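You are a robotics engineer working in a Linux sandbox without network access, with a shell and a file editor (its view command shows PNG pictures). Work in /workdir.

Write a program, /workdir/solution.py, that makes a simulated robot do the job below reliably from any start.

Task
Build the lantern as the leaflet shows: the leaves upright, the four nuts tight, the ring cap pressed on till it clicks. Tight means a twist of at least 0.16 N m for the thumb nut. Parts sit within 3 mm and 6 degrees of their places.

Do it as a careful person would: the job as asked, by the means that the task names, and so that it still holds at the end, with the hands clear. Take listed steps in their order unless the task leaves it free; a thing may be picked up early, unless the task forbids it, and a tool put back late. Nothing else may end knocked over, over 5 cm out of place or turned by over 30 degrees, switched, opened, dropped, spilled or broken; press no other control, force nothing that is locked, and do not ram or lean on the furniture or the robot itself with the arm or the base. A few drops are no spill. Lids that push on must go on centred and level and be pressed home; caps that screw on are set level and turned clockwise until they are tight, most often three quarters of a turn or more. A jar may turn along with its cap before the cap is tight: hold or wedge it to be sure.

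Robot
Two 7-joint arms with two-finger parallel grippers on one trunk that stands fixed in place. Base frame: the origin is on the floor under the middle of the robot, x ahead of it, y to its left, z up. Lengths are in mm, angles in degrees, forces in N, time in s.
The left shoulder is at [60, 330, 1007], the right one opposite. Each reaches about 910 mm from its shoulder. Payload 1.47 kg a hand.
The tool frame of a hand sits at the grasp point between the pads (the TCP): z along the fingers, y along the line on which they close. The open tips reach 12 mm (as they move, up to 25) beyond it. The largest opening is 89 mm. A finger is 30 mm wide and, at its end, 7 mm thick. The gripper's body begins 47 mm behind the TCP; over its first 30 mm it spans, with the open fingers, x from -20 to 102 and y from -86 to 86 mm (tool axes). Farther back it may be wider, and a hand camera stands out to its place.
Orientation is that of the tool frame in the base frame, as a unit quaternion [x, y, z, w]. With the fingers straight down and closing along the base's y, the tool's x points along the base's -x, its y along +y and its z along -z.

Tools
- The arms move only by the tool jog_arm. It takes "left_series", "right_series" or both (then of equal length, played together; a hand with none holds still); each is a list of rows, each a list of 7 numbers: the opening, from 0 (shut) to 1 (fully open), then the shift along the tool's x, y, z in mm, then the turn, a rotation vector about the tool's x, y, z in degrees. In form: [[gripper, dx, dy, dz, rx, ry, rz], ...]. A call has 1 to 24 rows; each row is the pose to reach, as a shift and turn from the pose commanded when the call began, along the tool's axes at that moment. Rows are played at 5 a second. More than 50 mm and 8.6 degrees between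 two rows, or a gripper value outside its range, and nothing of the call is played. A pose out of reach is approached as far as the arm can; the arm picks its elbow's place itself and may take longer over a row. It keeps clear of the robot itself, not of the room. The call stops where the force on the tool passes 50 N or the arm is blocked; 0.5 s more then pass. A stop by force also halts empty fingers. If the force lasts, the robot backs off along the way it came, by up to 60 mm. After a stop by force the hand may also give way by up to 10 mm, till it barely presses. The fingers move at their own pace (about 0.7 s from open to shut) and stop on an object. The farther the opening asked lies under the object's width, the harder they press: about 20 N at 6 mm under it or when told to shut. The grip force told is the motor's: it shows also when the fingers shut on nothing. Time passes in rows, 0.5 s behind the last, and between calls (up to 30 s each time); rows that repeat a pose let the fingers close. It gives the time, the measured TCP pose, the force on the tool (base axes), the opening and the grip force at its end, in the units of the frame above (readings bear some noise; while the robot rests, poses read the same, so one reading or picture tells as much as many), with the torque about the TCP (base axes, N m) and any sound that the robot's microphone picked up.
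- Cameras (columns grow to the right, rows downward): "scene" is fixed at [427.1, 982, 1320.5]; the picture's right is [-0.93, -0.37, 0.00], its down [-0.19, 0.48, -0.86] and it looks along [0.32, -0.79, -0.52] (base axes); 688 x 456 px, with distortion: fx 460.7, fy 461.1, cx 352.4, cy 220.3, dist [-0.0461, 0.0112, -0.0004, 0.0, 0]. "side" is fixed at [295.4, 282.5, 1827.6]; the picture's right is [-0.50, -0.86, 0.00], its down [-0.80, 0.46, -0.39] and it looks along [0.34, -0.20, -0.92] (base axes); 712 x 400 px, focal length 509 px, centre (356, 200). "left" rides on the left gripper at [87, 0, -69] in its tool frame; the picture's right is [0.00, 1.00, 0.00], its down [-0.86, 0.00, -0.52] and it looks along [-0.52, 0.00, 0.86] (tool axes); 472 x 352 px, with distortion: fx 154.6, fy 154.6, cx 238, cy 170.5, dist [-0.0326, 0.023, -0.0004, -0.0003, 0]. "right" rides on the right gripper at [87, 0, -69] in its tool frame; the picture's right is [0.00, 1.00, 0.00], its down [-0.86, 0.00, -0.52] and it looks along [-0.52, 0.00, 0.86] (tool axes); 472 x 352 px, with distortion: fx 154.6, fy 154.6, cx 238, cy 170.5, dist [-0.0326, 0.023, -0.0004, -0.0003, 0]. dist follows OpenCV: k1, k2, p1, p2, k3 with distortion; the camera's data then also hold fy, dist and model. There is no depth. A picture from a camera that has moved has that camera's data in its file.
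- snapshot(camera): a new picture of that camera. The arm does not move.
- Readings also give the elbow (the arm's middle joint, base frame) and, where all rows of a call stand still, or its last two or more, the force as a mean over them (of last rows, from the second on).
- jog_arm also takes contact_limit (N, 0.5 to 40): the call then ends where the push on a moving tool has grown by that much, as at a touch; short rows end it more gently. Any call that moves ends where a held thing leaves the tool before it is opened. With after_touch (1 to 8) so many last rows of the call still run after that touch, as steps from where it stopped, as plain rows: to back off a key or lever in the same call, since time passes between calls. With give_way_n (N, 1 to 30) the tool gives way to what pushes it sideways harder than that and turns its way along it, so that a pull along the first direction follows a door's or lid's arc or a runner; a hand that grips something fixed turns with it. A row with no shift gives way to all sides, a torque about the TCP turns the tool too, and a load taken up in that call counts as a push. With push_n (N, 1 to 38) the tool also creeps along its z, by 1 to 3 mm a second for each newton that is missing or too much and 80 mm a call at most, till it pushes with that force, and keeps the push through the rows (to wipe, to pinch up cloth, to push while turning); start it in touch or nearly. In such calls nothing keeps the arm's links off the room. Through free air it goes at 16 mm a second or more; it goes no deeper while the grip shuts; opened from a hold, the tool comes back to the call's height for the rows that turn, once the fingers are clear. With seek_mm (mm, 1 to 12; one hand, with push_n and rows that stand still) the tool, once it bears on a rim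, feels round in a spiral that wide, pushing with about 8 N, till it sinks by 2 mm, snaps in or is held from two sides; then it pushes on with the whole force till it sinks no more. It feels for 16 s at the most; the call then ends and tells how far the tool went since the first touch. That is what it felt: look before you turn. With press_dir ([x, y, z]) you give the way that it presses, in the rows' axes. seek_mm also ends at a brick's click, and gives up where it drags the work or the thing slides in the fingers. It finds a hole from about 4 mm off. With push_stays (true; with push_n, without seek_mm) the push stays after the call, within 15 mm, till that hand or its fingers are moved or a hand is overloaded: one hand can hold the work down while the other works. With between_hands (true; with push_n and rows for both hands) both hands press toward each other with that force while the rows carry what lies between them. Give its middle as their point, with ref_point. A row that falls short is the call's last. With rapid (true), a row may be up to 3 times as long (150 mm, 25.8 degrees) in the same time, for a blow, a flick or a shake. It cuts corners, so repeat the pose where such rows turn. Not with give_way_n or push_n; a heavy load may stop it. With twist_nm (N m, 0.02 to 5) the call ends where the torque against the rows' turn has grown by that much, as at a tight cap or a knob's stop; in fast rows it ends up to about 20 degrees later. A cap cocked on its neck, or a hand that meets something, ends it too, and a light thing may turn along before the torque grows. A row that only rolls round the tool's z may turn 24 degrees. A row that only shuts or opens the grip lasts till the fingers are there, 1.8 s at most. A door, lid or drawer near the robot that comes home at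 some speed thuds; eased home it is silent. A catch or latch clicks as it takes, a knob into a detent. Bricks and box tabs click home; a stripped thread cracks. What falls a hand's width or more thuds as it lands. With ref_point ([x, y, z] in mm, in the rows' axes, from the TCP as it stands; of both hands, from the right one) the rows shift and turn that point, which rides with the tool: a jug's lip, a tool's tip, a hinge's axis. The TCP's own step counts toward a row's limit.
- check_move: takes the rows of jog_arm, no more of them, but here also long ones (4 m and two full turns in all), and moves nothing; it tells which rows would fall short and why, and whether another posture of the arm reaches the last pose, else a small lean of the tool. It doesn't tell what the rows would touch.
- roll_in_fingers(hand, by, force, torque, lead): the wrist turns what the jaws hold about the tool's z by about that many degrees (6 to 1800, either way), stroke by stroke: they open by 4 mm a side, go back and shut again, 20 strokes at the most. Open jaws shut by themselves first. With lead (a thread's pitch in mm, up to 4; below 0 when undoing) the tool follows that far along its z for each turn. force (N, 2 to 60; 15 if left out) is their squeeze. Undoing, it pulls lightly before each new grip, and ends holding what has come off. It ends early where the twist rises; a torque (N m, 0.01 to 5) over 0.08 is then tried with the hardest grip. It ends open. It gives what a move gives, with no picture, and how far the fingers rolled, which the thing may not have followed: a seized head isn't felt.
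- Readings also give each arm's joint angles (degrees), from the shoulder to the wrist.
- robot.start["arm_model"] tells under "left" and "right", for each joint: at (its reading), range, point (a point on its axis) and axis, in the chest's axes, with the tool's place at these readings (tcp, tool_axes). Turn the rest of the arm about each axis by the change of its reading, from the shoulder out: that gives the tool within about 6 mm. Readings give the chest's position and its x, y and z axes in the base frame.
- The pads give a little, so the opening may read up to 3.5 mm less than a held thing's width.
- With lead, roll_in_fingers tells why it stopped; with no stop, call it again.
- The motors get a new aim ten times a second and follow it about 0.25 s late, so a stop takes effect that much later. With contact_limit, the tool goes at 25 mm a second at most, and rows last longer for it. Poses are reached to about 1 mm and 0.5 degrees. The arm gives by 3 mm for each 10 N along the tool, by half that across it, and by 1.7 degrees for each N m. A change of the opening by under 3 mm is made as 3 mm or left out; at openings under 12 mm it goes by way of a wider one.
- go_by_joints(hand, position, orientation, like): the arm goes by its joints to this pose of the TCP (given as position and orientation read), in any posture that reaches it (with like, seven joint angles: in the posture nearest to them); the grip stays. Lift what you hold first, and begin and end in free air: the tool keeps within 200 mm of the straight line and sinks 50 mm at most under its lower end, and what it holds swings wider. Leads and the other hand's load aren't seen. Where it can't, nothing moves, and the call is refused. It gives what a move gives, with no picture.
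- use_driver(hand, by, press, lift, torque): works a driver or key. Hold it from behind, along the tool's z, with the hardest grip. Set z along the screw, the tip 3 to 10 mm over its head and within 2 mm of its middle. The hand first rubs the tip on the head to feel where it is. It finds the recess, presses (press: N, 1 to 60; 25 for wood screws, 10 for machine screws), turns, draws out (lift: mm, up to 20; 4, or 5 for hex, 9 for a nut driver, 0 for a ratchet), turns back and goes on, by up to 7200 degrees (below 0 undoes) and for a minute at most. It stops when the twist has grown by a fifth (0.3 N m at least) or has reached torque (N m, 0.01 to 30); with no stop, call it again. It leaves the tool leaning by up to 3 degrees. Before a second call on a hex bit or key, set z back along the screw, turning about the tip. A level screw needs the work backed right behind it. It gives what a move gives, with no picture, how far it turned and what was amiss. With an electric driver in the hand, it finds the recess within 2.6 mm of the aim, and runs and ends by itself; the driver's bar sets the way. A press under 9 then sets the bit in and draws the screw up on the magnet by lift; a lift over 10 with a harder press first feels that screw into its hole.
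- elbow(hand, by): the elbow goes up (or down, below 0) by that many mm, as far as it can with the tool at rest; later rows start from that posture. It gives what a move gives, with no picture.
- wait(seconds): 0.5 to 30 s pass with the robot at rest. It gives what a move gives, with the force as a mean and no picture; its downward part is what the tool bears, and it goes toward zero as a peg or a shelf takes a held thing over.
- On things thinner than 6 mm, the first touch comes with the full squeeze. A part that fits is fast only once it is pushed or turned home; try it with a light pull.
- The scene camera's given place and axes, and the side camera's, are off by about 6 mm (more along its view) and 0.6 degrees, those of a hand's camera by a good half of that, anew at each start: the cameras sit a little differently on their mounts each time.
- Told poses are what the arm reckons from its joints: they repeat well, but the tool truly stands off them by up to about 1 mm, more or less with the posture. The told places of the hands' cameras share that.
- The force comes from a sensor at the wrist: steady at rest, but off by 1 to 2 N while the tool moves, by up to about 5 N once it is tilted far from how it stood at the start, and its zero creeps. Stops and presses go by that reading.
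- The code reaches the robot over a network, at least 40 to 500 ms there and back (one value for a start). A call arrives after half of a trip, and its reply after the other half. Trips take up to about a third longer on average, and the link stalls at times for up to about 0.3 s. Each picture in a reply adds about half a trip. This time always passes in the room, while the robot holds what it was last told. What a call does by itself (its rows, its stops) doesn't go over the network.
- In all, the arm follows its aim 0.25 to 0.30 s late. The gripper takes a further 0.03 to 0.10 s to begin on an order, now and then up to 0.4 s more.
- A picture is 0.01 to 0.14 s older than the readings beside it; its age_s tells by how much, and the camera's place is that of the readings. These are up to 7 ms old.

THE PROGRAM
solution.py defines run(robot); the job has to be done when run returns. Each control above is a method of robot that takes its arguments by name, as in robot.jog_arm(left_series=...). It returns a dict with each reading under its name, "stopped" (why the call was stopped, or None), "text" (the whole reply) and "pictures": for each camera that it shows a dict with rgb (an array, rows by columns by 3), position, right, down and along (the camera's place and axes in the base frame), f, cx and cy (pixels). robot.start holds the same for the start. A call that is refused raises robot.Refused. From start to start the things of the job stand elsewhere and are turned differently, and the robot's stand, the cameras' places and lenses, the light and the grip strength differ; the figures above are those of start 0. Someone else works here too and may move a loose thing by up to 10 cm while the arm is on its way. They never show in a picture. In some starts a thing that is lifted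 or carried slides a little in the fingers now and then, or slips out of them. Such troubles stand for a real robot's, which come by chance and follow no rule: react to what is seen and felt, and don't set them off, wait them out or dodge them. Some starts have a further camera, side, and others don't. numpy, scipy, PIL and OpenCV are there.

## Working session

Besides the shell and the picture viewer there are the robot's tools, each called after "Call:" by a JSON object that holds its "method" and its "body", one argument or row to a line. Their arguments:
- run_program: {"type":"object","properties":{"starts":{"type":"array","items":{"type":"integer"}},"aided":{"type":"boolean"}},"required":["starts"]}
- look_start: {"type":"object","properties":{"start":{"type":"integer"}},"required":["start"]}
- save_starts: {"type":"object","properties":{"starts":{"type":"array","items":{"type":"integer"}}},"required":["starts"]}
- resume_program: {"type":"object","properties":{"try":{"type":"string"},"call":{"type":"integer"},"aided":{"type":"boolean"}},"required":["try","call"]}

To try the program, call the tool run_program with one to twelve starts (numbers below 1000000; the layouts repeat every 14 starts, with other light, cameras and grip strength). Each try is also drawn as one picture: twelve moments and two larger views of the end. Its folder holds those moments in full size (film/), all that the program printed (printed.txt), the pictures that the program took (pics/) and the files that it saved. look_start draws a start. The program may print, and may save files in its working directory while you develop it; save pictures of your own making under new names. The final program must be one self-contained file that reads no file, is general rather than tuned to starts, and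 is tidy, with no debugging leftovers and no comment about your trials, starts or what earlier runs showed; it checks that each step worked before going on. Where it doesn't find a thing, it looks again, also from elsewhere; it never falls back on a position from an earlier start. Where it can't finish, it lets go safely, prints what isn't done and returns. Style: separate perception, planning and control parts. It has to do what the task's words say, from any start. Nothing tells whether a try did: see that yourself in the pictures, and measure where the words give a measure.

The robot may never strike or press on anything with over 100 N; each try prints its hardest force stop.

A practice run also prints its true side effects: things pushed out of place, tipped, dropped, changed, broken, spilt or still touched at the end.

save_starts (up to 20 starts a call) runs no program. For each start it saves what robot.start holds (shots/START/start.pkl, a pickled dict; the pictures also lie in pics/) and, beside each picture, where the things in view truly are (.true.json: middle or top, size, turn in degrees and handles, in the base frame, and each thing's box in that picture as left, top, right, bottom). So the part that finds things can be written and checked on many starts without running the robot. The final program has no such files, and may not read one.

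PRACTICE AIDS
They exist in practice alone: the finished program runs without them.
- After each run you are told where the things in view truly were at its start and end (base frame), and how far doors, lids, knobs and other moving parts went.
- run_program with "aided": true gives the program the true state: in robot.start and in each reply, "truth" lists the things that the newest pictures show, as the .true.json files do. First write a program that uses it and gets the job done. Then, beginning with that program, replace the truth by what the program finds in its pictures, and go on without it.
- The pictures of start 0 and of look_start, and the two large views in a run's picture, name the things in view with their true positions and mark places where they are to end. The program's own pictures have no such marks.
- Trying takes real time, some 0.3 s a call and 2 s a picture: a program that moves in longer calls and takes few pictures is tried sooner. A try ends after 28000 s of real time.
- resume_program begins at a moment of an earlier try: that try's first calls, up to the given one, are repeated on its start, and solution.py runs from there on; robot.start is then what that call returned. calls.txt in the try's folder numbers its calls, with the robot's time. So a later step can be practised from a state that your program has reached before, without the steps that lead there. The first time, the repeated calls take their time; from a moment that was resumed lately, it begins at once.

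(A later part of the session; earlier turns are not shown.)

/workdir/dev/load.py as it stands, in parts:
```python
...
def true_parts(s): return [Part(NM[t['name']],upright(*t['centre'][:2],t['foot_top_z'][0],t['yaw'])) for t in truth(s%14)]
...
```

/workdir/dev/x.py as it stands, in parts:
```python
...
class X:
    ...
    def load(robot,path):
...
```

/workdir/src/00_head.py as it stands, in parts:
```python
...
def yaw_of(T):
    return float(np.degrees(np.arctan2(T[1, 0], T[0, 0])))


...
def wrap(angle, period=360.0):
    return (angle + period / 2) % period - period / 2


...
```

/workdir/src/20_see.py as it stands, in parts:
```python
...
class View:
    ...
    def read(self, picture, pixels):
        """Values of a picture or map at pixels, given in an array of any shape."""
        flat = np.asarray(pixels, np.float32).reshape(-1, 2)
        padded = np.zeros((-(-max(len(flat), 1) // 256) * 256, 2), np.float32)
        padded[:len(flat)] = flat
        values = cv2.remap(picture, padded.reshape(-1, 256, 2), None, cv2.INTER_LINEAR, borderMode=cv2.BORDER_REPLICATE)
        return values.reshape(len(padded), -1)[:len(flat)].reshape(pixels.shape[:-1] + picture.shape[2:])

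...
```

```bash
cd /workdir && cat dev/x.py dev/hooks.py dev/e2.py dev/e3.py dev/e4.py dev/e5.py dev/e6.py dev/load.py dev/test_site.py dev/lg.sh
```

```text
SURVEY={'right':[(540,-400,970,-25,25),(640,-330,960,45,10),(720,-180,970,10,30),(600,-130,960,-50,10),(540,-20,970,30,25)],
        'left':[(540,590,970,25,25),(640,450,960,-45,10),(700,300,970,-10,25),(600,220,960,50,10),(680,80,970,-25,30)]}
IN_HAND=(3,0.3,3,0.3,2,0.3)
class X:
    def __init__(s,robot):
        s.robot=robot; s.hands={k:Hand(robot,k) for k in ('left','right')}; s.cams={k:Camera(k) for k in s.hands}; s.n=0
    def view(s,side):
        s.last=s.robot.snapshot(camera=side); pic=s.last['pictures'][side]
        tools={k:h.at for k,h in s.hands.items()}; tools[side]=told_pose(pic)@inverse(s.hands[side].mount)
        v=View(s.cams[side],pic,tools,{k:h.width for k,h in s.hands.items()}); s.n+=1
        return v
    def keep(s,v,tag): 
        pickle.dump((v.told,v.camera.offset,v.camera.table_tint,s.last['pictures'][v.camera.name],v.tools,v.openings,[(p.kind,p.pose,p.hand) for p in s.parts+s.racks]),open(f'v{s.n:03d}_{tag}.pkl','wb'))
    def save(s,name):
        pickle.dump(dict(parts=[(p.kind,p.pose,p.hand,p.mounted) for p in s.parts],racks=[(p.kind,p.pose) for p in s.racks],cams={k:(c.offset,c.table_tint) for k,c in s.cams.items()},table=s.table.__dict__,
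            hands={k:(h.at,h.aim,h.opening,h.width,h.mount,h.arm.__dict__) for k,h in s.hands.items()}),open(name+'.pkl','wb'))
        log('SAVED',name,'t',s.robot.wait(seconds=0.5)['t'])
    @staticmethod
    def load(robot,path):
        d=pickle.load(open(path,'rb')); s=X.__new__(X); s.robot=robot; s.n=100; s.hands={}; s.cams={}
        for k,(at,aim,op,w,mount,arm) in d['hands'].items():
            h=Hand.__new__(Hand); h.robot,h.side,h.at,h.aim,h.opening,h.width,h.mount,h.load=robot,k,at,aim,op,w,mount,None
            h.arm=Arm.__new__(Arm); h.arm.__dict__=arm; s.hands[k]=h; s.cams[k]=Camera(k); s.cams[k].offset,s.cams[k].table_tint=d['cams'][k]
        s.parts=[]
        for kind,T,hand,m in d['parts']:
            p=Part(kind,T); p.hand,p.mounted=hand,m; s.parts.append(p)
            if hand: s.hands[hand].load=p
        s.racks=[Part(*r) for r in d['racks']]; s.table=TableTop.__new__(TableTop); s.table.__dict__=d['table']; s.base=s.of('base')[0]
        return s
    def park(s,h): return tool_pose((420,430 if h.side=='left' else -430,1050),0)
    def survey(s):
        for h in s.hands.values(): h.swing_to(s.park(h))
        vs=[]
        for k,h in s.hands.items():
            for x,y,z,hd,t in SURVEY[k]: h.move(tool_pose((x,y,z),hd,t)); vs.append(s.view(k))
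            h.move(s.park(h))
        for c in s.cams.values(): learn_table_tint(c,[v for v in vs if v.camera is c])
        s.parts,s.racks=take_stock(vs,s.cams.values()); s.table=TableTop(vs,s.parts+s.racks)
        for p in s.parts:
            m=orient_post(vs,p,s.parts+s.racks) if p.kind=='post' else ''
            log(p.kind,p6(p.pose),m)
        s.base=s.of('base')[0]
    def of(s,kind): return [p for p in s.parts if p.kind==kind and not p.mounted]
    def space(s,*skip): return Space([p for p in s.parts+s.racks if p not in skip and not p.hand],s.table)
    def travel(s,h,B):
        for o in s.hands.values():
            if o is not h and distance(o.aim,s.park(o))>1: o.move(*s.space().route(o.arm,o.aim,s.park(o),o.width))
        load=(h.load.shape,h.load.pose) if h.load else None
        r=s.space().route(h.arm,h.aim,B,h.width if load else h.opening,load)
        h.move(*r)
    def pick(s,part,goal,sym,rise,tilts=TILTS):
        t0=time.time(); c=plan_carry([h.arm for h in s.hands.values()],s.space(part),part,goal,sym,rise,tilts)
        log('PLAN',part.kind,c and (c.arm.side,c.cost,heading_of(part.pose@c.hold),heading_of(c.goal@c.hold),180-lean_of(c.hold)),'%.1fs'%(time.time()-t0))
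        h=s.hands[c.arm.side]; g=GRIPS[part.kind]; h.opening=g.opening
        s.travel(h,raised(part.pose@c.hold,part.shape.height-g.tip_height+20))
        v=s.view(h.side); old=part.pose; fit([v],{part:FREEDOM[part.kind] if part.kind!='pane' else (0,3,0,1,0,2)},s.parts+s.racks); s.keep(v,'pre_'+part.kind)
        log(' look',p6(part.pose),'moved',part.pose[:3,3]-old[:3,3],'sup %.2f'%support([v],part,s.parts+s.racks)); tlog(s.last,part.kind,part.xy)
        G=part.pose@c.hold
        h.move(raised(G,h.aim[2,3]-G[2,3])); log(' touched',h.feel(G,5)); show(h,' down')
        h.set_fingers(0); show(h,' shut')
        part.pose=inverse(c.hold); part.hand=h.side; h.load=part
        h.move(raised(G,g.lift),step=10); show(h,' lifted')
        return h,c
    def hover(s,h,c,rise,free=IN_HAND):
        part=h.load; seat=inverse(s.base.pose)@c.goal
        s.travel(h,raised(c.goal@inverse(part.pose),rise))
        v=s.view(h.side); oldb,oldp=s.base.pose,part.pose
        mounted=[(p,inverse(oldb)@p.pose) for p in s.parts if p.mounted]
        s.keep(v,'hov_'+part.kind)
        fit([v],{part:free,s.base:(1,1,0,0,0,.5)},s.parts+s.racks,(4,2,1.5,1.5))
        for p,T in mounted: p.pose=s.base.pose@T
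        log(' hover base d',p6(inverse(oldb)@s.base.pose),'sup %.2f'%support([v],s.base,s.parts),'part d',p6(part.pose@inverse(oldp)),'sup %.2f'%support([v],part,s.parts))
        tlog(s.last,part.kind,c.goal[:2,3]); 
        return s.base.pose@seat@inverse(part.pose)
    def creep(s,h,T,heights,stop=8):
        for z in heights:
            h.play(h.steps([raised(T,z)],4)+[raised(T,z)]); show(h,'  z%.1f'%z)
            if h.force[2]>stop: break
    def release(s,h,up):
        part=h.load; part.pose=h.at@part.pose; part.hand=None; h.load=None; part.mounted=True
        h.set_fingers(GRIPS[part.kind].opening); show(h,' open'); h.move(raised(h.aim,up),step=20)
        v=s.view(h.side); s.keep(v,'done_'+part.kind); tlog(s.last,part.kind,part.xy); log(' placed',p6(inverse(s.base.pose)@part.pose),'sup %.2f'%support([v],part,s.parts))

import pickle, time, sys
np.set_printoptions(precision=2,suppress=True,linewidth=220)
LOG=open('log.txt','w')
def log(*a): print(*a,file=LOG,flush=True)
def show(h,tag=''):
    extra=[l[:200] for l in h.reply['text'].split('\n') if not l.startswith(('left_','right_','t:','chest','left joints','right joints'))]
    log(tag,h.side[0],'t',h.reply['t'],h.at[:3,3],'d',h.at[:3,3]-h.aim[:3,3],'F',h.force,'M',h.moment,'w',h.width,*extra)
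def p6(T): return np.r_[T[:3,3],turn_vector(T)]
NM={'lantern base':'base','lantern roof':'roof','corner post':'post','thumb nut':'nut','candle dish':'dish','lantern candle':'candle','ring cap':'cap','leaf pane':'pane'}
def tlog(reply,kind,near=None):
    for t in reply.get('truth',[]):
        if NM.get(t['name'])==kind and (near is None or np.hypot(*(np.array(t['centre'][:2])-near[:2]))<40): log('     truth',kind,t['centre'],t['yaw'],t['tilt'],t['foot_top_z'])
SURVEY={'right':[(540,-400,970,-25,25),(640,-330,960,45,10),(720,-180,970,10,30),(600,-130,960,-50,10),(540,-20,970,30,25)],
        'left':[(540,590,970,25,25),(640,450,960,-45,10),(700,300,970,-10,25),(600,220,960,50,10),(680,80,970,-25,30)]}
IN_HAND=(3,0.3,3,0.3,2,0.3)
class X:
    def __init__(s,robot):
        s.robot=robot; s.hands={k:Hand(robot,k) for k in ('left','right')}; s.cams={k:Camera(k) for k in s.hands}; s.n=0
    def view(s,side):
        s.last=s.robot.snapshot(camera=side); pic=s.last['pictures'][side]
        tools={k:h.at for k,h in s.hands.items()}; tools[side]=told_pose(pic)@inverse(s.hands[side].mount)
        v=View(s.cams[side],pic,tools,{k:h.width for k,h in s.hands.items()}); s.n+=1
        return v
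    def keep(s,v,tag): 
        pickle.dump((v.told,v.camera.offset,v.camera.table_tint,s.last['pictures'][v.camera.name],v.tools,v.openings,[(p.kind,p.pose,p.hand) for p in s.parts+s.racks]),open(f'v{s.n:03d}_{tag}.pkl','wb'))
    def park(s,h): return tool_pose((420,430 if h.side=='left' else -430,1050),0)
    def survey(s):
        for h in s.hands.values(): h.swing_to(s.park(h))
        vs=[]
        for k,h in s.hands.items():
            for x,y,z,hd,t in SURVEY[k]: h.move(tool_pose((x,y,z),hd,t)); vs.append(s.view(k))
            h.move(s.park(h))
        for c in s.cams.values(): learn_table_tint(c,[v for v in vs if v.camera is c])
        s.parts,s.racks=take_stock(vs,s.cams.values()); s.table=TableTop(vs,s.parts+s.racks)
        for p in s.parts:
            m=orient_post(vs,p,s.parts+s.racks) if p.kind=='post' else ''
            log(p.kind,p6(p.pose),m)
        s.base=s.of('base')[0]
    def of(s,kind): return [p for p in s.parts if p.kind==kind and not p.mounted]
    def space(s,*skip): return Space([p for p in s.parts+s.racks if p not in skip and not p.hand],s.table)
    def travel(s,h,B):
        for o in s.hands.values():
            if o is not h and distance(o.aim,s.park(o))>1: o.move(*s.space().route(o.arm,o.aim,s.park(o),o.width))
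        load=(h.load.shape,h.load.pose) if h.load else None
        r=s.space().route(h.arm,h.aim,B,h.width if load else h.opening,load)
        h.move(*r)
    def pick(s,part,goal,sym,rise,tilts=TILTS):
        t0=time.time(); c=plan_carry([h.arm for h in s.hands.values()],s.space(part),part,goal,sym,rise,tilts)
        log('PLAN',part.kind,c and (c.arm.side,c.cost,heading_of(part.pose@c.hold),heading_of(c.goal@c.hold),180-lean_of(c.hold)),'%.1fs'%(time.time()-t0))
        h=s.hands[c.arm.side]; g=GRIPS[part.kind]; h.opening=g.opening
        s.travel(h,raised(part.pose@c.hold,part.shape.height-g.tip_height+20))
        v=s.view(h.side); old=part.pose; fit([v],{part:FREEDOM[part.kind]},s.parts+s.racks); s.keep(v,'pre_'+part.kind)
        log(' look',p6(part.pose),'moved',part.pose[:3,3]-old[:3,3],'sup %.2f'%support([v],part,s.parts+s.racks)); tlog(s.last,part.kind,part.xy)
        G=part.pose@c.hold
        h.move(raised(G,h.aim[2,3]-G[2,3])); log(' touched',h.feel(G,5)); show(h,' down')
        h.set_fingers(0); show(h,' shut')
        part.pose=inverse(c.hold); part.hand=h.side; h.load=part
        h.move(raised(G,g.lift),step=10); show(h,' lifted')
        return h,c
    def hover(s,h,c,rise,free=IN_HAND):
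        part=h.load; seat=inverse(s.base.pose)@c.goal
        s.travel(h,raised(c.goal@inverse(part.pose),rise))
        v=s.view(h.side); oldb,oldp=s.base.pose,part.pose
        mounted=[(p,inverse(oldb)@p.pose) for p in s.parts if p.mounted]
        s.keep(v,'hov_'+part.kind)
        fit([v],{part:free,s.base:(1,1,0,0,0,.5)},s.parts+s.racks,(4,2,1.5,1.5))
        for p,T in mounted: p.pose=s.base.pose@T
        log(' hover base d',p6(inverse(oldb)@s.base.pose),'sup %.2f'%support([v],s.base,s.parts),'part d',p6(part.pose@inverse(oldp)),'sup %.2f'%support([v],part,s.parts))
        tlog(s.last,part.kind,c.goal[:2,3]); 
        return s.base.pose@seat@inverse(part.pose)
    def creep(s,h,T,heights,stop=8):
        for z in heights:
            h.play(h.steps([raised(T,z)],4)+[raised(T,z)]); show(h,'  z%.1f'%z)
            if h.force[2]>stop: break
    def release(s,h,up):
        part=h.load; part.pose=h.at@part.pose; part.hand=None; h.load=None; part.mounted=True
        h.set_fingers(GRIPS[part.kind].opening); show(h,' open'); h.move(raised(h.aim,up),step=20)
        v=s.view(h.side); s.keep(v,'done_'+part.kind); tlog(s.last,part.kind,part.xy); log(' placed',p6(inverse(s.base.pose)@part.pose),'sup %.2f'%support([v],part,s.parts))
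def run(robot):
    s=X(robot); s.survey()
    L,R=s.hands['left'],s.hands['right']
    L.move(tool_pose((520,130,1060),-90,0)); R.move(tool_pose((520,-130,1020),90,0)); L.move(tool_pose((520,100,1010),-90,55)); s.view('left'); R.move(tool_pose((520,-130,1020),0,0)); s.view('left')
    L.move(s.park(L)); R.move(s.park(R))
    for kind,z,rise,hs in (('dish',18,30,(8,5,3,2,1,0,-1,-2,-3)),('candle',21,45,(20,15,10,5,3,2,1,0,-1,-2,-3))):
        part=s.of(kind)[0]
        try: h,c=s.pick(part,raised(s.base.pose,z),15,rise,(0,))
        except AttributeError:
            h,c=s.pick(part,upright(620,600 if kind=='dish' else 180,740),15,30)
            T=c.goal@c.hold; s.travel(h,raised(T,30)); s.creep(h,T,(4,2,1,0,-1),3); s.release(h,60); part.mounted=False; part.pose=upright(*part.xy,740)
            h,c=s.pick(part,raised(s.base.pose,z),15,rise,(0,))
        T=s.hover(h,c,rise); s.creep(h,T,hs); s.release(h,150)
    pickle.dump({k:getattr(s,k) for k in ('parts','racks','table','cams')},open('state.pkl','wb')) if 0 else None
    for k in range(4):
        a,b=CORNERS[k]; seat=s.base.pose@upright(58*a,58*b,16,90*k)
        arms=[R.arm]; best=min(((plan_carry(arms,s.space(p),p,seat,360,147+12),p) for p in s.of('post')),key=lambda t:t[0].cost if t[0] else 1e9)
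        h,c=s.pick(best[1],seat,360,147+12)
        T=s.hover(h,c,147+12); s.creep(h,T,(149,147,145,143,140,130,100,50,12,8,6,4,2,1,0,-1,-2,-3)); s.release(h,70)

def best_of(s,kind,seat,sym,rise,tilts=TILTS):
    arms=[h.arm for h in s.hands.values()]
    return min(((plan_carry(arms,s.space(p),p,seat,sym,rise,tilts),p) for p in s.of(kind)),key=lambda t:t[0].cost if t[0] else 1e9)[1]
def run(robot):
    s=X(robot); s.survey()
    L,R=s.hands['left'],s.hands['right']
    for kind,z,rise,hs in (('dish',17,30,(8,2,0,-2)),('candle',21,45,(20,5,0,-2))):
        part=s.of(kind)[0]
        h,c=s.pick(part,upright(620,600 if kind=='dish' else 180,740),15,30)
        T=c.goal@c.hold; s.travel(h,raised(T,30)); s.creep(h,T,(2,-1),3); s.release(h,60); part.mounted=False; part.pose=upright(*part.xy,740)
        h,c=s.pick(part,raised(s.base.pose,z),15,rise,(0,))
        T=s.hover(h,c,rise); s.creep(h,T,hs); s.release(h,150)
    for k in range(4):
        a,b=CORNERS[k]; seat=s.base.pose@upright(58*a,58*b,17,90*k)
        h,c=s.pick(best_of(s,'post',seat,360,158),seat,360,158)
        T=s.hover(h,c,158); s.creep(h,T,(147,140,8,0,-2)); s.release(h,70)
    s.save('posts'); log('=====')
    for k in range(4):
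        seat=s.base.pose@upright(0,0,22,90*k)@upright(0,58,0)
        h,c=s.pick(best_of(s,'pane',seat,180,132),seat,180,132)
        T=s.hover(h,c,132); s.creep(h,T,(122,120,118,116,113,108,90,50,8,2,0,-2)); s.release(h,70)
    s.save('panes'); log('=====')
    h,c=s.pick(s.of('roof')[0],raised(s.base.pose,142),90,36)
    T=s.hover(h,c,36,(3,3,3,2,2,3)); s.creep(h,T,(23,21,19,17,15,10,4,2,0,-2)); s.release(h,70)
    s.save('roof'); log('=====')
    seat=s.base.pose@upright(58,58,152)
    h,c=s.pick(best_of(s,'nut',seat,15,25,(0,)),seat,15,25,(0,))
    T=s.hover(h,c,25); s.save('nut'); np.save('T.npy',T); s.creep(h,T,(14,12,11,10,9,8,7,6,5,4,3),4); s.view(h.side)

def best_of(s,kind,seat,sym,rise,tilts=TILTS):
    arms=[h.arm for h in s.hands.values()]
    return min(((plan_carry(arms,s.space(p),p,seat,sym,rise,tilts),p) for p in s.of(kind)),key=lambda t:t[0].cost if t[0] else 1e9)[1]
def run(robot):
    s=X.load(robot,'/workdir/runs/008_start7/posts.pkl')
    h,c=s.pick(s.of('roof')[0],raised(s.base.pose,142),90,36)
    T=s.hover(h,c,36,(3,3,3,2,2,3)); s.creep(h,T,(23,21,19,17,15,10,4,2,0,-2)); s.release(h,70)
    s.save('roof'); log('=====')
    seat=s.base.pose@upright(58,58,152)
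    h,c=s.pick(best_of(s,'nut',seat,15,25,(0,)),seat,15,25,(0,))
    T=s.hover(h,c,25); s.save('nut'); np.save('T.npy',T); log('T',p6(T)); s.creep(h,T,(14,12,11,10,9,8,7,6,5,4,3),4); s.view(h.side)
def run(robot):
    s=X.load(robot,'/workdir/runs/010_start7/nut.pkl'); h=s.hands['left']; h.rest(); h.aim=shifted(h.at,(0,0,-2)); show(h,'start')
    for k in range(8):
        r=h.read(robot.roll_in_fingers(hand='left',by=360,force=15,torque=0.25,lead=1.0)); show(h,'roll'); log('   heading',heading_of(h.at),r['stopped'],{k:v for k,v in r.items() if not k.startswith(('left','right','chest','text','truth','pictures'))})
        s.view('left')
        if k==0: log(r['text'])
        if r['stopped']: break
    s.save('rolled')
def run(robot):
    s=X.load(robot,'/workdir/runs/011_start7/rolled.pkl'); h=s.hands['left']; h.rest(); h.aim=h.at; show(h,'start'); log(h.reply['left_joint angles'],h.arm.low,h.arm.high,h.arm.twist(h.at))
    h.load.pose=s.base.pose@upright(58,58,152); h.load.hand=None; h.load.mounted=True; h.load=None
    h.set_fingers(0); show(h,'shut'); T=h.aim
    for a in (1,2,3,4,6,8,10,13,16):
        G=T@upright(0,0,0,a); h.play([G,G,G]); show(h,'turn %d %.1f'%(a,turn_vector(inverse(T)@h.at)[2]))
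        if abs(h.moment[2])>0.33: break
    h.set_fingers(40); show(h,'open'); h.move(raised(h.aim,80))
    roof=[p for p in s.parts if p.kind=='roof'][0]
    v=s.view('left'); fit([v],{roof:(3,3,0,0,0,2)},s.parts); log('roof',p6(roof.pose)); tlog(s.last,'roof'); s.base.pose=raised(roof.pose,-142)
    seat=s.base.pose@upright(0,0,202)
    h,c=s.pick(s.of('cap')[0],seat,15,25,(0,))
    T=s.hover(h,c,25); s.save('cap'); log('T',p6(T)); s.creep(h,T,(12,10,8,7,6,5,4,3,2,1,0,-2,-4,-6,-8,-10,-12,-14,-16,-18),32); s.view(h.side); tlog(s.last,'cap')
    h.play([T]); s.release(h,70)
import sys,pickle,glob,time
sys.path.insert(0,'/workdir/dev')
for f in sorted(glob.glob('/workdir/src/[0-9]*.py')): exec(compile(open(f).read(),f,'exec'))
from truth import truth
np.set_printoptions(precision=2,suppress=True,linewidth=200)
MOUNT=pose((87,0,-69),np.array([[0,1,0],[-0.8554,0,-0.518],[-0.518,0,0.8554]]).T)
NM={'lantern base':'base','lantern roof':'roof','corner post':'post','thumb nut':'nut','candle dish':'dish','lantern candle':'candle','ring cap':'cap','leaf pane':'pane'}
def true_parts(s): return [Part(NM[t['name']],upright(*t['centre'][:2],t['foot_top_z'][0],t['yaw'])) for t in truth(s%14)]
def survey_views(s,run='004'):
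    cams={n:Camera(n) for n in ('left','right','scene')}; vs=[]
    for side,pic in pickle.load(open(f'/workdir/runs/{run}_start{s}/survey.pkl','rb')):
        vs.append(View(cams[side],pic,{side:told_pose(pic)@inverse(MOUNT)} if side!='scene' else {},{side:88.8}))
    for c in cams.values(): learn_table_tint(c,[v for v in vs if v.camera is c])
    return vs
def overlay(v,parts,scenery=(),k=2,reach=2.5):
    im=cv2.resize(np.clip(v.image,0,255).astype(np.uint8)[:,:,::-1],None,fx=k,fy=k,interpolation=cv2.INTER_CUBIC).copy()
    ob=v.obstacles(dict.fromkeys([*parts,*scenery]))
    for p in parts:
        e=Edges(v,p,ob,reach)
        for u,m,w in zip(e.pixels,e.miss,e.weight):
            cv2.circle(im,tuple((((u+.5)*k-.5)*16).astype(int).tolist()),12,(0,255,0) if abs(m)<.9 and w>.2 else (0,0,255),-1,cv2.LINE_AA,4)
    return im
def tile(ims,cols,out='/workdir/view/a.png'):
    h=max(i.shape[0] for i in ims); w=max(i.shape[1] for i in ims)
    ims=[cv2.copyMakeBorder(i,0,h-i.shape[0],0,w-i.shape[1],0) for i in ims]
    while len(ims)%cols: ims.append(ims[0]*0)
    cv2.imwrite(out,np.vstack([np.hstack(ims[k:k+cols]) for k in range(0,len(ims),cols)]))
g8=lambda m: cv2.cvtColor(np.clip(m*255,0,255).astype(np.uint8),cv2.COLOR_GRAY2BGR)
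exec(open('/workdir/dev/load.py').read())
ims=[]
for s in (1,2,3,4,5,6,7,8,9,11):
    try: parts,racks,table=pickle.load(open(f'/tmp/stock{s}.pkl','rb')); parts=[Part(*p) for p in parts]; racks=[Part(*p) for p in racks]; T=TableTop.__new__(TableTop); T.__dict__=table; table=T
    except FileNotFoundError:
        vs=survey_views(s)[:10]; parts,racks=take_stock(vs,{v.camera for v in vs}); table=TableTop(vs,parts+racks)
        pickle.dump(([(p.kind,p.pose) for p in parts],[(p.kind,p.pose) for p in racks],table.__dict__),open(f'/tmp/stock{s}.pkl','wb'))
    st=pickle.load(open(f'/workdir/shots/{s}/start.pkl','rb')); arms=[Arm(st,k) for k in ('left','right')]
    base=[p for p in parts if p.kind=='base'][0]; sup={'post':arms[1],'pane':arms[0]}; stances={a:a.park for a in arms}
    loose=[p for p in parts if p.kind in SMALL]; t0=time.time()
    fixed=Space([p for p in parts+racks if p is not base and p not in loose],table,stances)
    tows=plan_tows(base,arms,sup,fixed,loose); t1=time.time()
    cap=[p for p in parts if p.kind=='cap'][0]; tc=[q for q in true_parts(s) if q.kind=='cap'][0]
    print(s,len(parts),'cap yaw err %.0f'%wrap(yaw_of(cap.pose)-yaw_of(tc.pose),180),'now %.0f'%site_cost(base.pose,arms,sup,table),len(tows),'%.1fs'%(t1-t0),end=' ')
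    im=np.full((320,700,3),255,np.uint8); px=lambda P: np.stack([350-P[:,1]/2+25,(1040-P[:,0])/2],1).astype(np.int32)
    gx,gy=np.meshgrid(1040-2*np.arange(320.),(375-np.arange(700.))*2,indexing='ij'); G=np.stack([gx.ravel(),gy.ravel(),0*gx.ravel()+740],1)
    im[(table.inside(G)<0).reshape(320,700)]=200; im[(table.leaflet_gap(G)<0).reshape(320,700)]=(255,220,200)
    for p in parts+racks:
        for u in px(apply(p.pose,p.shape.skin)): cv2.circle(im,tuple(u.tolist()),1,(0,0,0) if p.kind not in SMALL else (0,140,255),-1)
    if tows:
        c,tow=tows[0]; g=plan_rod_grip(arms,Space(parts+racks,table,stances),base,tow)
        print('cost %.0f'%c,[(T[:2,3],round(yaw_of(T))) for T in tow.sites],[p.kind for p in tow.in_the_way(loose)],g and (g[0].side,round(heading_of(base.pose@g[1])),round(180-lean_of(g[1]))),'%.1fs'%(time.time()-t1))
        for T in tow.lane: cv2.polylines(im,[px(apply(T,[(a*77,b*77,0) for a,b in CORNERS]))],True,(0,160,0),1)
        for u in px(np.array([T[:3,3] for T in free_spots(arms,Space(parts+racks,table,stances),cap,tow.room)]).reshape(-1,3)): cv2.circle(im,tuple(u.tolist()),3,(255,0,0),-1)
    else: print()
    cv2.putText(im,str(s),(5,20),0,0.7,(0,0,255),2); ims.append(im)
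tile(ims,2)
#!/bin/bash
# compact log view
cut -c1-${W:-200} "$1" | sed -e 's/np.float64//g' -e 's/\([0-9]\.[0-9][0-9]\)[0-9]*/\1/g' -e 's/  */ /g' -e 's/\[ /[/g' -e 's/ \]/]/g'
```

View /workdir/start0/pics/000_scene.png

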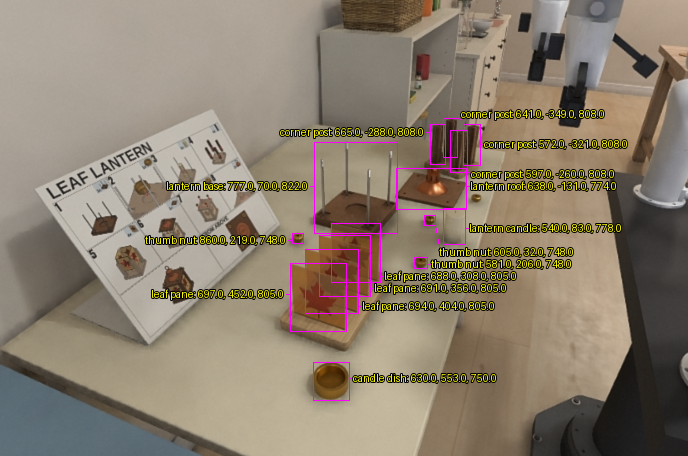

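```bash
cd /workdir && cat dev/truth.py && cat > /tmp/l.py <<'E'
exec(open('/workdir/dev/load.py').read())
for s in range(14):
    P=true_parts(s); out=[]
    for k in ('base','roof','dish','candle','cap','nut'):
        out.append(k+' '+' '.join('(%d,%d%s)'%(*p.xy,',%d'%wrap(yaw_of(p.pose),90) if k in('base','roof') else '') for p in P if p.kind==k))
    for k in ('post','pane'):
        q=[p for p in P if p.kind==k]; m=np.mean([p.xy for p in q],0); out.append('%s%d (%d,%d,%d)'%(k,len(q),*m,wrap(yaw_of(q[0].pose),90 if k=='post' else 180)))
    print(s,' | '.join(out))
E
python3 /tmp/l.py; ls runs/004_start1 runs/004_start1/pics | head -40; cat runs/003_start0/printed.txt | tail -20
```

```text
import json,glob
def truth(i):
    out=[]
    for f in glob.glob(f'/workdir/shots/{i}/pics/*.true.json'):
        for t in json.load(open(f))['things']:
            if not any(o['name']==t['name'] and o['centre']==t['centre'] for o in out): out.append(t)
    return sorted(out,key=lambda t:t['name'])
if __name__=='__main__':
    for i in range(14):
        print('---',i)
        d={}
        for t in truth(i): d.setdefault(t['name'],[]).append((int(t['centre'][0]),int(t['centre'][1]),int(t['yaw']))+((t['tilt'],) if t['tilt'] else ()))
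        for k,v in d.items(): print('  ',k,v)
    print(set((t['name'],tuple(t['size']),tuple(t['foot_top_z'])) for i in range(14) for t in truth(i)))
0 base (777,70,-6) | roof (638,-131,-3) | dish (630,553) | candle (540,83) | cap (732,220) | nut (860,219) (581,206) (605,32) | post4 (618,-304,-22) | pane4 (692,380,-3)
1 base (716,207,10) | roof (741,-65,-6) | dish (616,603) | candle (510,205) | cap (551,499) | nut (588,290) (599,139) (553,118) | post4 (729,-252,13) | pane4 (739,491,3)
2 base (795,-19,-43) | roof (590,-207,-1) | dish (634,96) | candle (579,283) | cap (569,373) | nut (517,-33) (655,22) (532,75) | post4 (624,-422,25) | pane4 (704,294,12)
3 base (752,56,-45) | roof (620,-233,7) | dish (567,81) | candle (599,147) | cap (557,340) | nut (577,-45) (536,-112) (645,-90) | post4 (648,-411,-4) | pane4 (682,297,-1)
4 base (787,30,-33) | roof (596,-224,1) | dish (511,160) | candle (708,453) | cap (564,520) | nut (610,27) (537,41) (759,-134) | post4 (658,-433,9) | pane4 (657,275,-11)
5 base (708,77,16) | roof (624,-132,-5) | dish (881,159) | candle (531,595) | cap (614,544) | nut (721,362) (533,112) (527,9) | post4 (692,-320,-36) | pane4 (593,367,-6)
6 base (725,140,16) | roof (676,-98,-8) | dish (638,295) | candle (564,483) | cap (565,629) | nut (508,528) (537,227) (570,158) | post4 (647,-268,6) | pane4 (715,461,31)
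7 base (596,-64,-14) | roof (843,-38,35) | dish (735,649) | candle (767,238) | cap (537,398) | nut (592,90) (705,240) (550,320) | post4 (669,-267,-32) | pane4 (680,439,0)
8 base (877,54,-40) | roof (675,-211,1) | dish (592,205) | candle (613,282) | cap (623,441) | nut (685,-38) (624,126) (715,25) | post4 (626,-415,-10) | pane4 (744,290,7)
9 base (680,128,-10) | roof (740,-66,5) | dish (570,307) | candle (672,622) | cap (559,444) | nut (655,326) (548,188) (761,249) | post4 (746,-261,24) | pane4 (671,472,0)
10 base (718,135,1) | roof (641,-100,-1) | dish (540,126) | candle (689,530) | cap (578,498) | nut (524,1) (578,34) (771,-146) | post4 (748,-336,-11) | pane4 (680,339,0)
11 base (799,147,0) | roof (897,-91,-10) | dish (543,138) | candle (599,386) | cap (629,602) | nut (679,242) (546,65) (592,220) | post4 (571,-187,8) | pane4 (739,399,-11)
12 base (692,63,-8) | roof (630,-170,0) | dish (851,144) | candle (577,233) | cap (768,439) | nut (516,-110) (829,-34) (542,-3) | post4 (666,-360,-25) | pane4 (688,280,-1)
13 base (830,13,39) | roof (697,-211,-12) | dish (594,23) | candle (633,332) | cap (672,467) | nut (634,178) (685,32) (585,103) | post4 (629,-423,12) | pane4 (759,299,-13)
runs/004_start1:
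calls.txt
film
film.png
log.txt
pics
printed.txt
solution.py
survey.pkl

runs/004_start1/pics:
000_left.json
000_left.png
000_right.json
000_right.png
000_scene.json
000_scene.png
000_side.json
000_side.png
007_left.json
007_left.png
010_left.json
010_left.png
012_left.json
012_left.png
015_left.json
015_left.png
017_left.json
017_left.png
022_right.json
022_right.png
025_right.json
025_right.png
027_right.json
027_right.png
030_right.json
030_right.png
032_right.json
032_right.png
036_scene.json
 left t 51.2 [600.5 380.2 950. ] q [ -9.6   2.6   3.8 123.8   3.2  33.7  -7.8] F [ 0.2 -0.4  0.6] M [6. 4. 3.] w 88.8 0.0 None
 left t 52.8 [679.8 380.4 899.6] q [ -8.5  19.1   3.7 113.5   2.   22.7  -7.1] F [0.2 0.  0.1] M [1. 4. 1.] w 88.8 0.0 None
 left t 55.3 [679.8 379.8 900.2] q [ 2.1 33.  -8.9 82.8  5.5 64.4 52.2] F [-0.1 -0.3  0. ] M [ 4. -1.  0.] w 88.8 0.1 None
 left t 59.4 [679.7 380.3 899.7] q [-13.2  33.5  11.4  82.4  -6.9  64.9 -60.8] F [ 0.1  0.  -0.4] M [-1.  2. -1.] w 88.8 0.2 None
 left t 61.7 [629.9 499.6 930.4] q [-20.7  13.7   2.8 112.6   9.7  35.  -25. ] F [ 0.2 -0.4 -0.2] M [5. 2. 3.] w 88.8 0.1 None
 left t 63.2 [630.6 554.1 801.1] q [-30.9  29.8   9.7 115.3  21.2  13.3 -43.5] F [ 0.3 -0.5 -0.1] M [6. 3. 4.] w 88.8 0.1 None
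 left t 64.8 [629.3 553.2 789.9] q [-16.5  39.2  -5.9  91.8   4.6  49.2 -23.9] F [ 0.  -0.1 -0.1] M [1. 1. 1.] w 88.8 0.0 None
 left t 67.7 [581.5 551.9 789.5] q [-86.2  56.1  62.8 136.1  17.9 -28.5 -73.8] F [ 0.5 -0.2  0.1] M [2. 8. 3.] w 88.8 0.0 None
 left t 70.6 [598.5 553.7 949. ] q [-28.1  22.7   6.7  90.3  -2.7  67.1 -20.8] F [-0.3 -0.6 -0.2] M [ 7. -4.  1.] w 88.8 0.0 None
 left t 73.4 [600.6 200.5 949.2] q [ -4.3   5.8  19.5 120.1 -12.1  35.9  23.3] F [ 0.3  0.1 -0.6] M [ 2.  1. -1.] w 88.8 0.2 None
 left t 75.9 [581.  205.4 791.4] q [  7.9  20.8   1.3 130.7 -49.6   5.7  57.5] F [-0.3  0.  -0.4] M [ 0. -6.  1.] w 88.8 0.0 None
 left t 77.5 [581.1 205.9 780.4] q [ -9.9  30.1  24.7 112.6 -18.5  41.   26. ] F [ 0.3  0.  -0.1] M [ 2.  5. -1.] w 88.8 0.0 None
 left t 79.7 [581.  179.5 859.1] q [ -9.1  22.9  27.9 108.6 -13.4  51.6  25.3] F [-0.1  0.   0.1] M [-1.  0.  1.] w 88.8 0.0 None
 left t 81.2 [539.5  83.1 850.3] q [  5.9  14.7  22.8 126.2 -34.7  26.2  56.7] F [ 0.2 -0.1  0. ] M [3. 4. 1.] w 88.8 0.1 None
 left t 83.1 [540.6  82.9 850.2] q [  6.4  22.7  22.8 109.5 -11.2  50.   74.9] F [ 0.2 -0.2  0.1] M [2. 4. 1.] w 88.8 0.1 None
 left t 85.5 [600.2 150.5 959.9] q [-12.4   7.7  31.6 117.2  -6.3  36.3   2.6] F [0.  0.1 0.1] M [-1.  2.  1.] w 88.8 0.0 None
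 left t 87.3 [760.4  90.2 949.4] q [  1.2  37.8  23.5  81.2 -21.5  35.   11. ] F [-0.1 -0.2  0.1] M [ 1. -1.  3.] w 88.8 0.0 None
 left t 89.6 [731.1 218.8 949.6] q [-11.1  27.2  24.1  95.3 -17.5  35.   10.8] F [ 0.2 -0.2  0.2] M [4. 6. 2.] w 88.8 0.1 None
 left t 91.8 [732.3 216.4 830.7] q [ -0.6  36.9  11.6  98.2 -26.9  22.7  29.9] F [ 0.5 -0.2  0.2] M [3. 8. 2.] w 88.8 0.0 None
 left t 94.1 [699.7 214.4 959.2] q [ -4.4  20.3  17.5 101.9 -18.4  35.3  23.9] F [0.1 0.  0.1] M [1. 3. 1.] w 88.8 0.0 None
```

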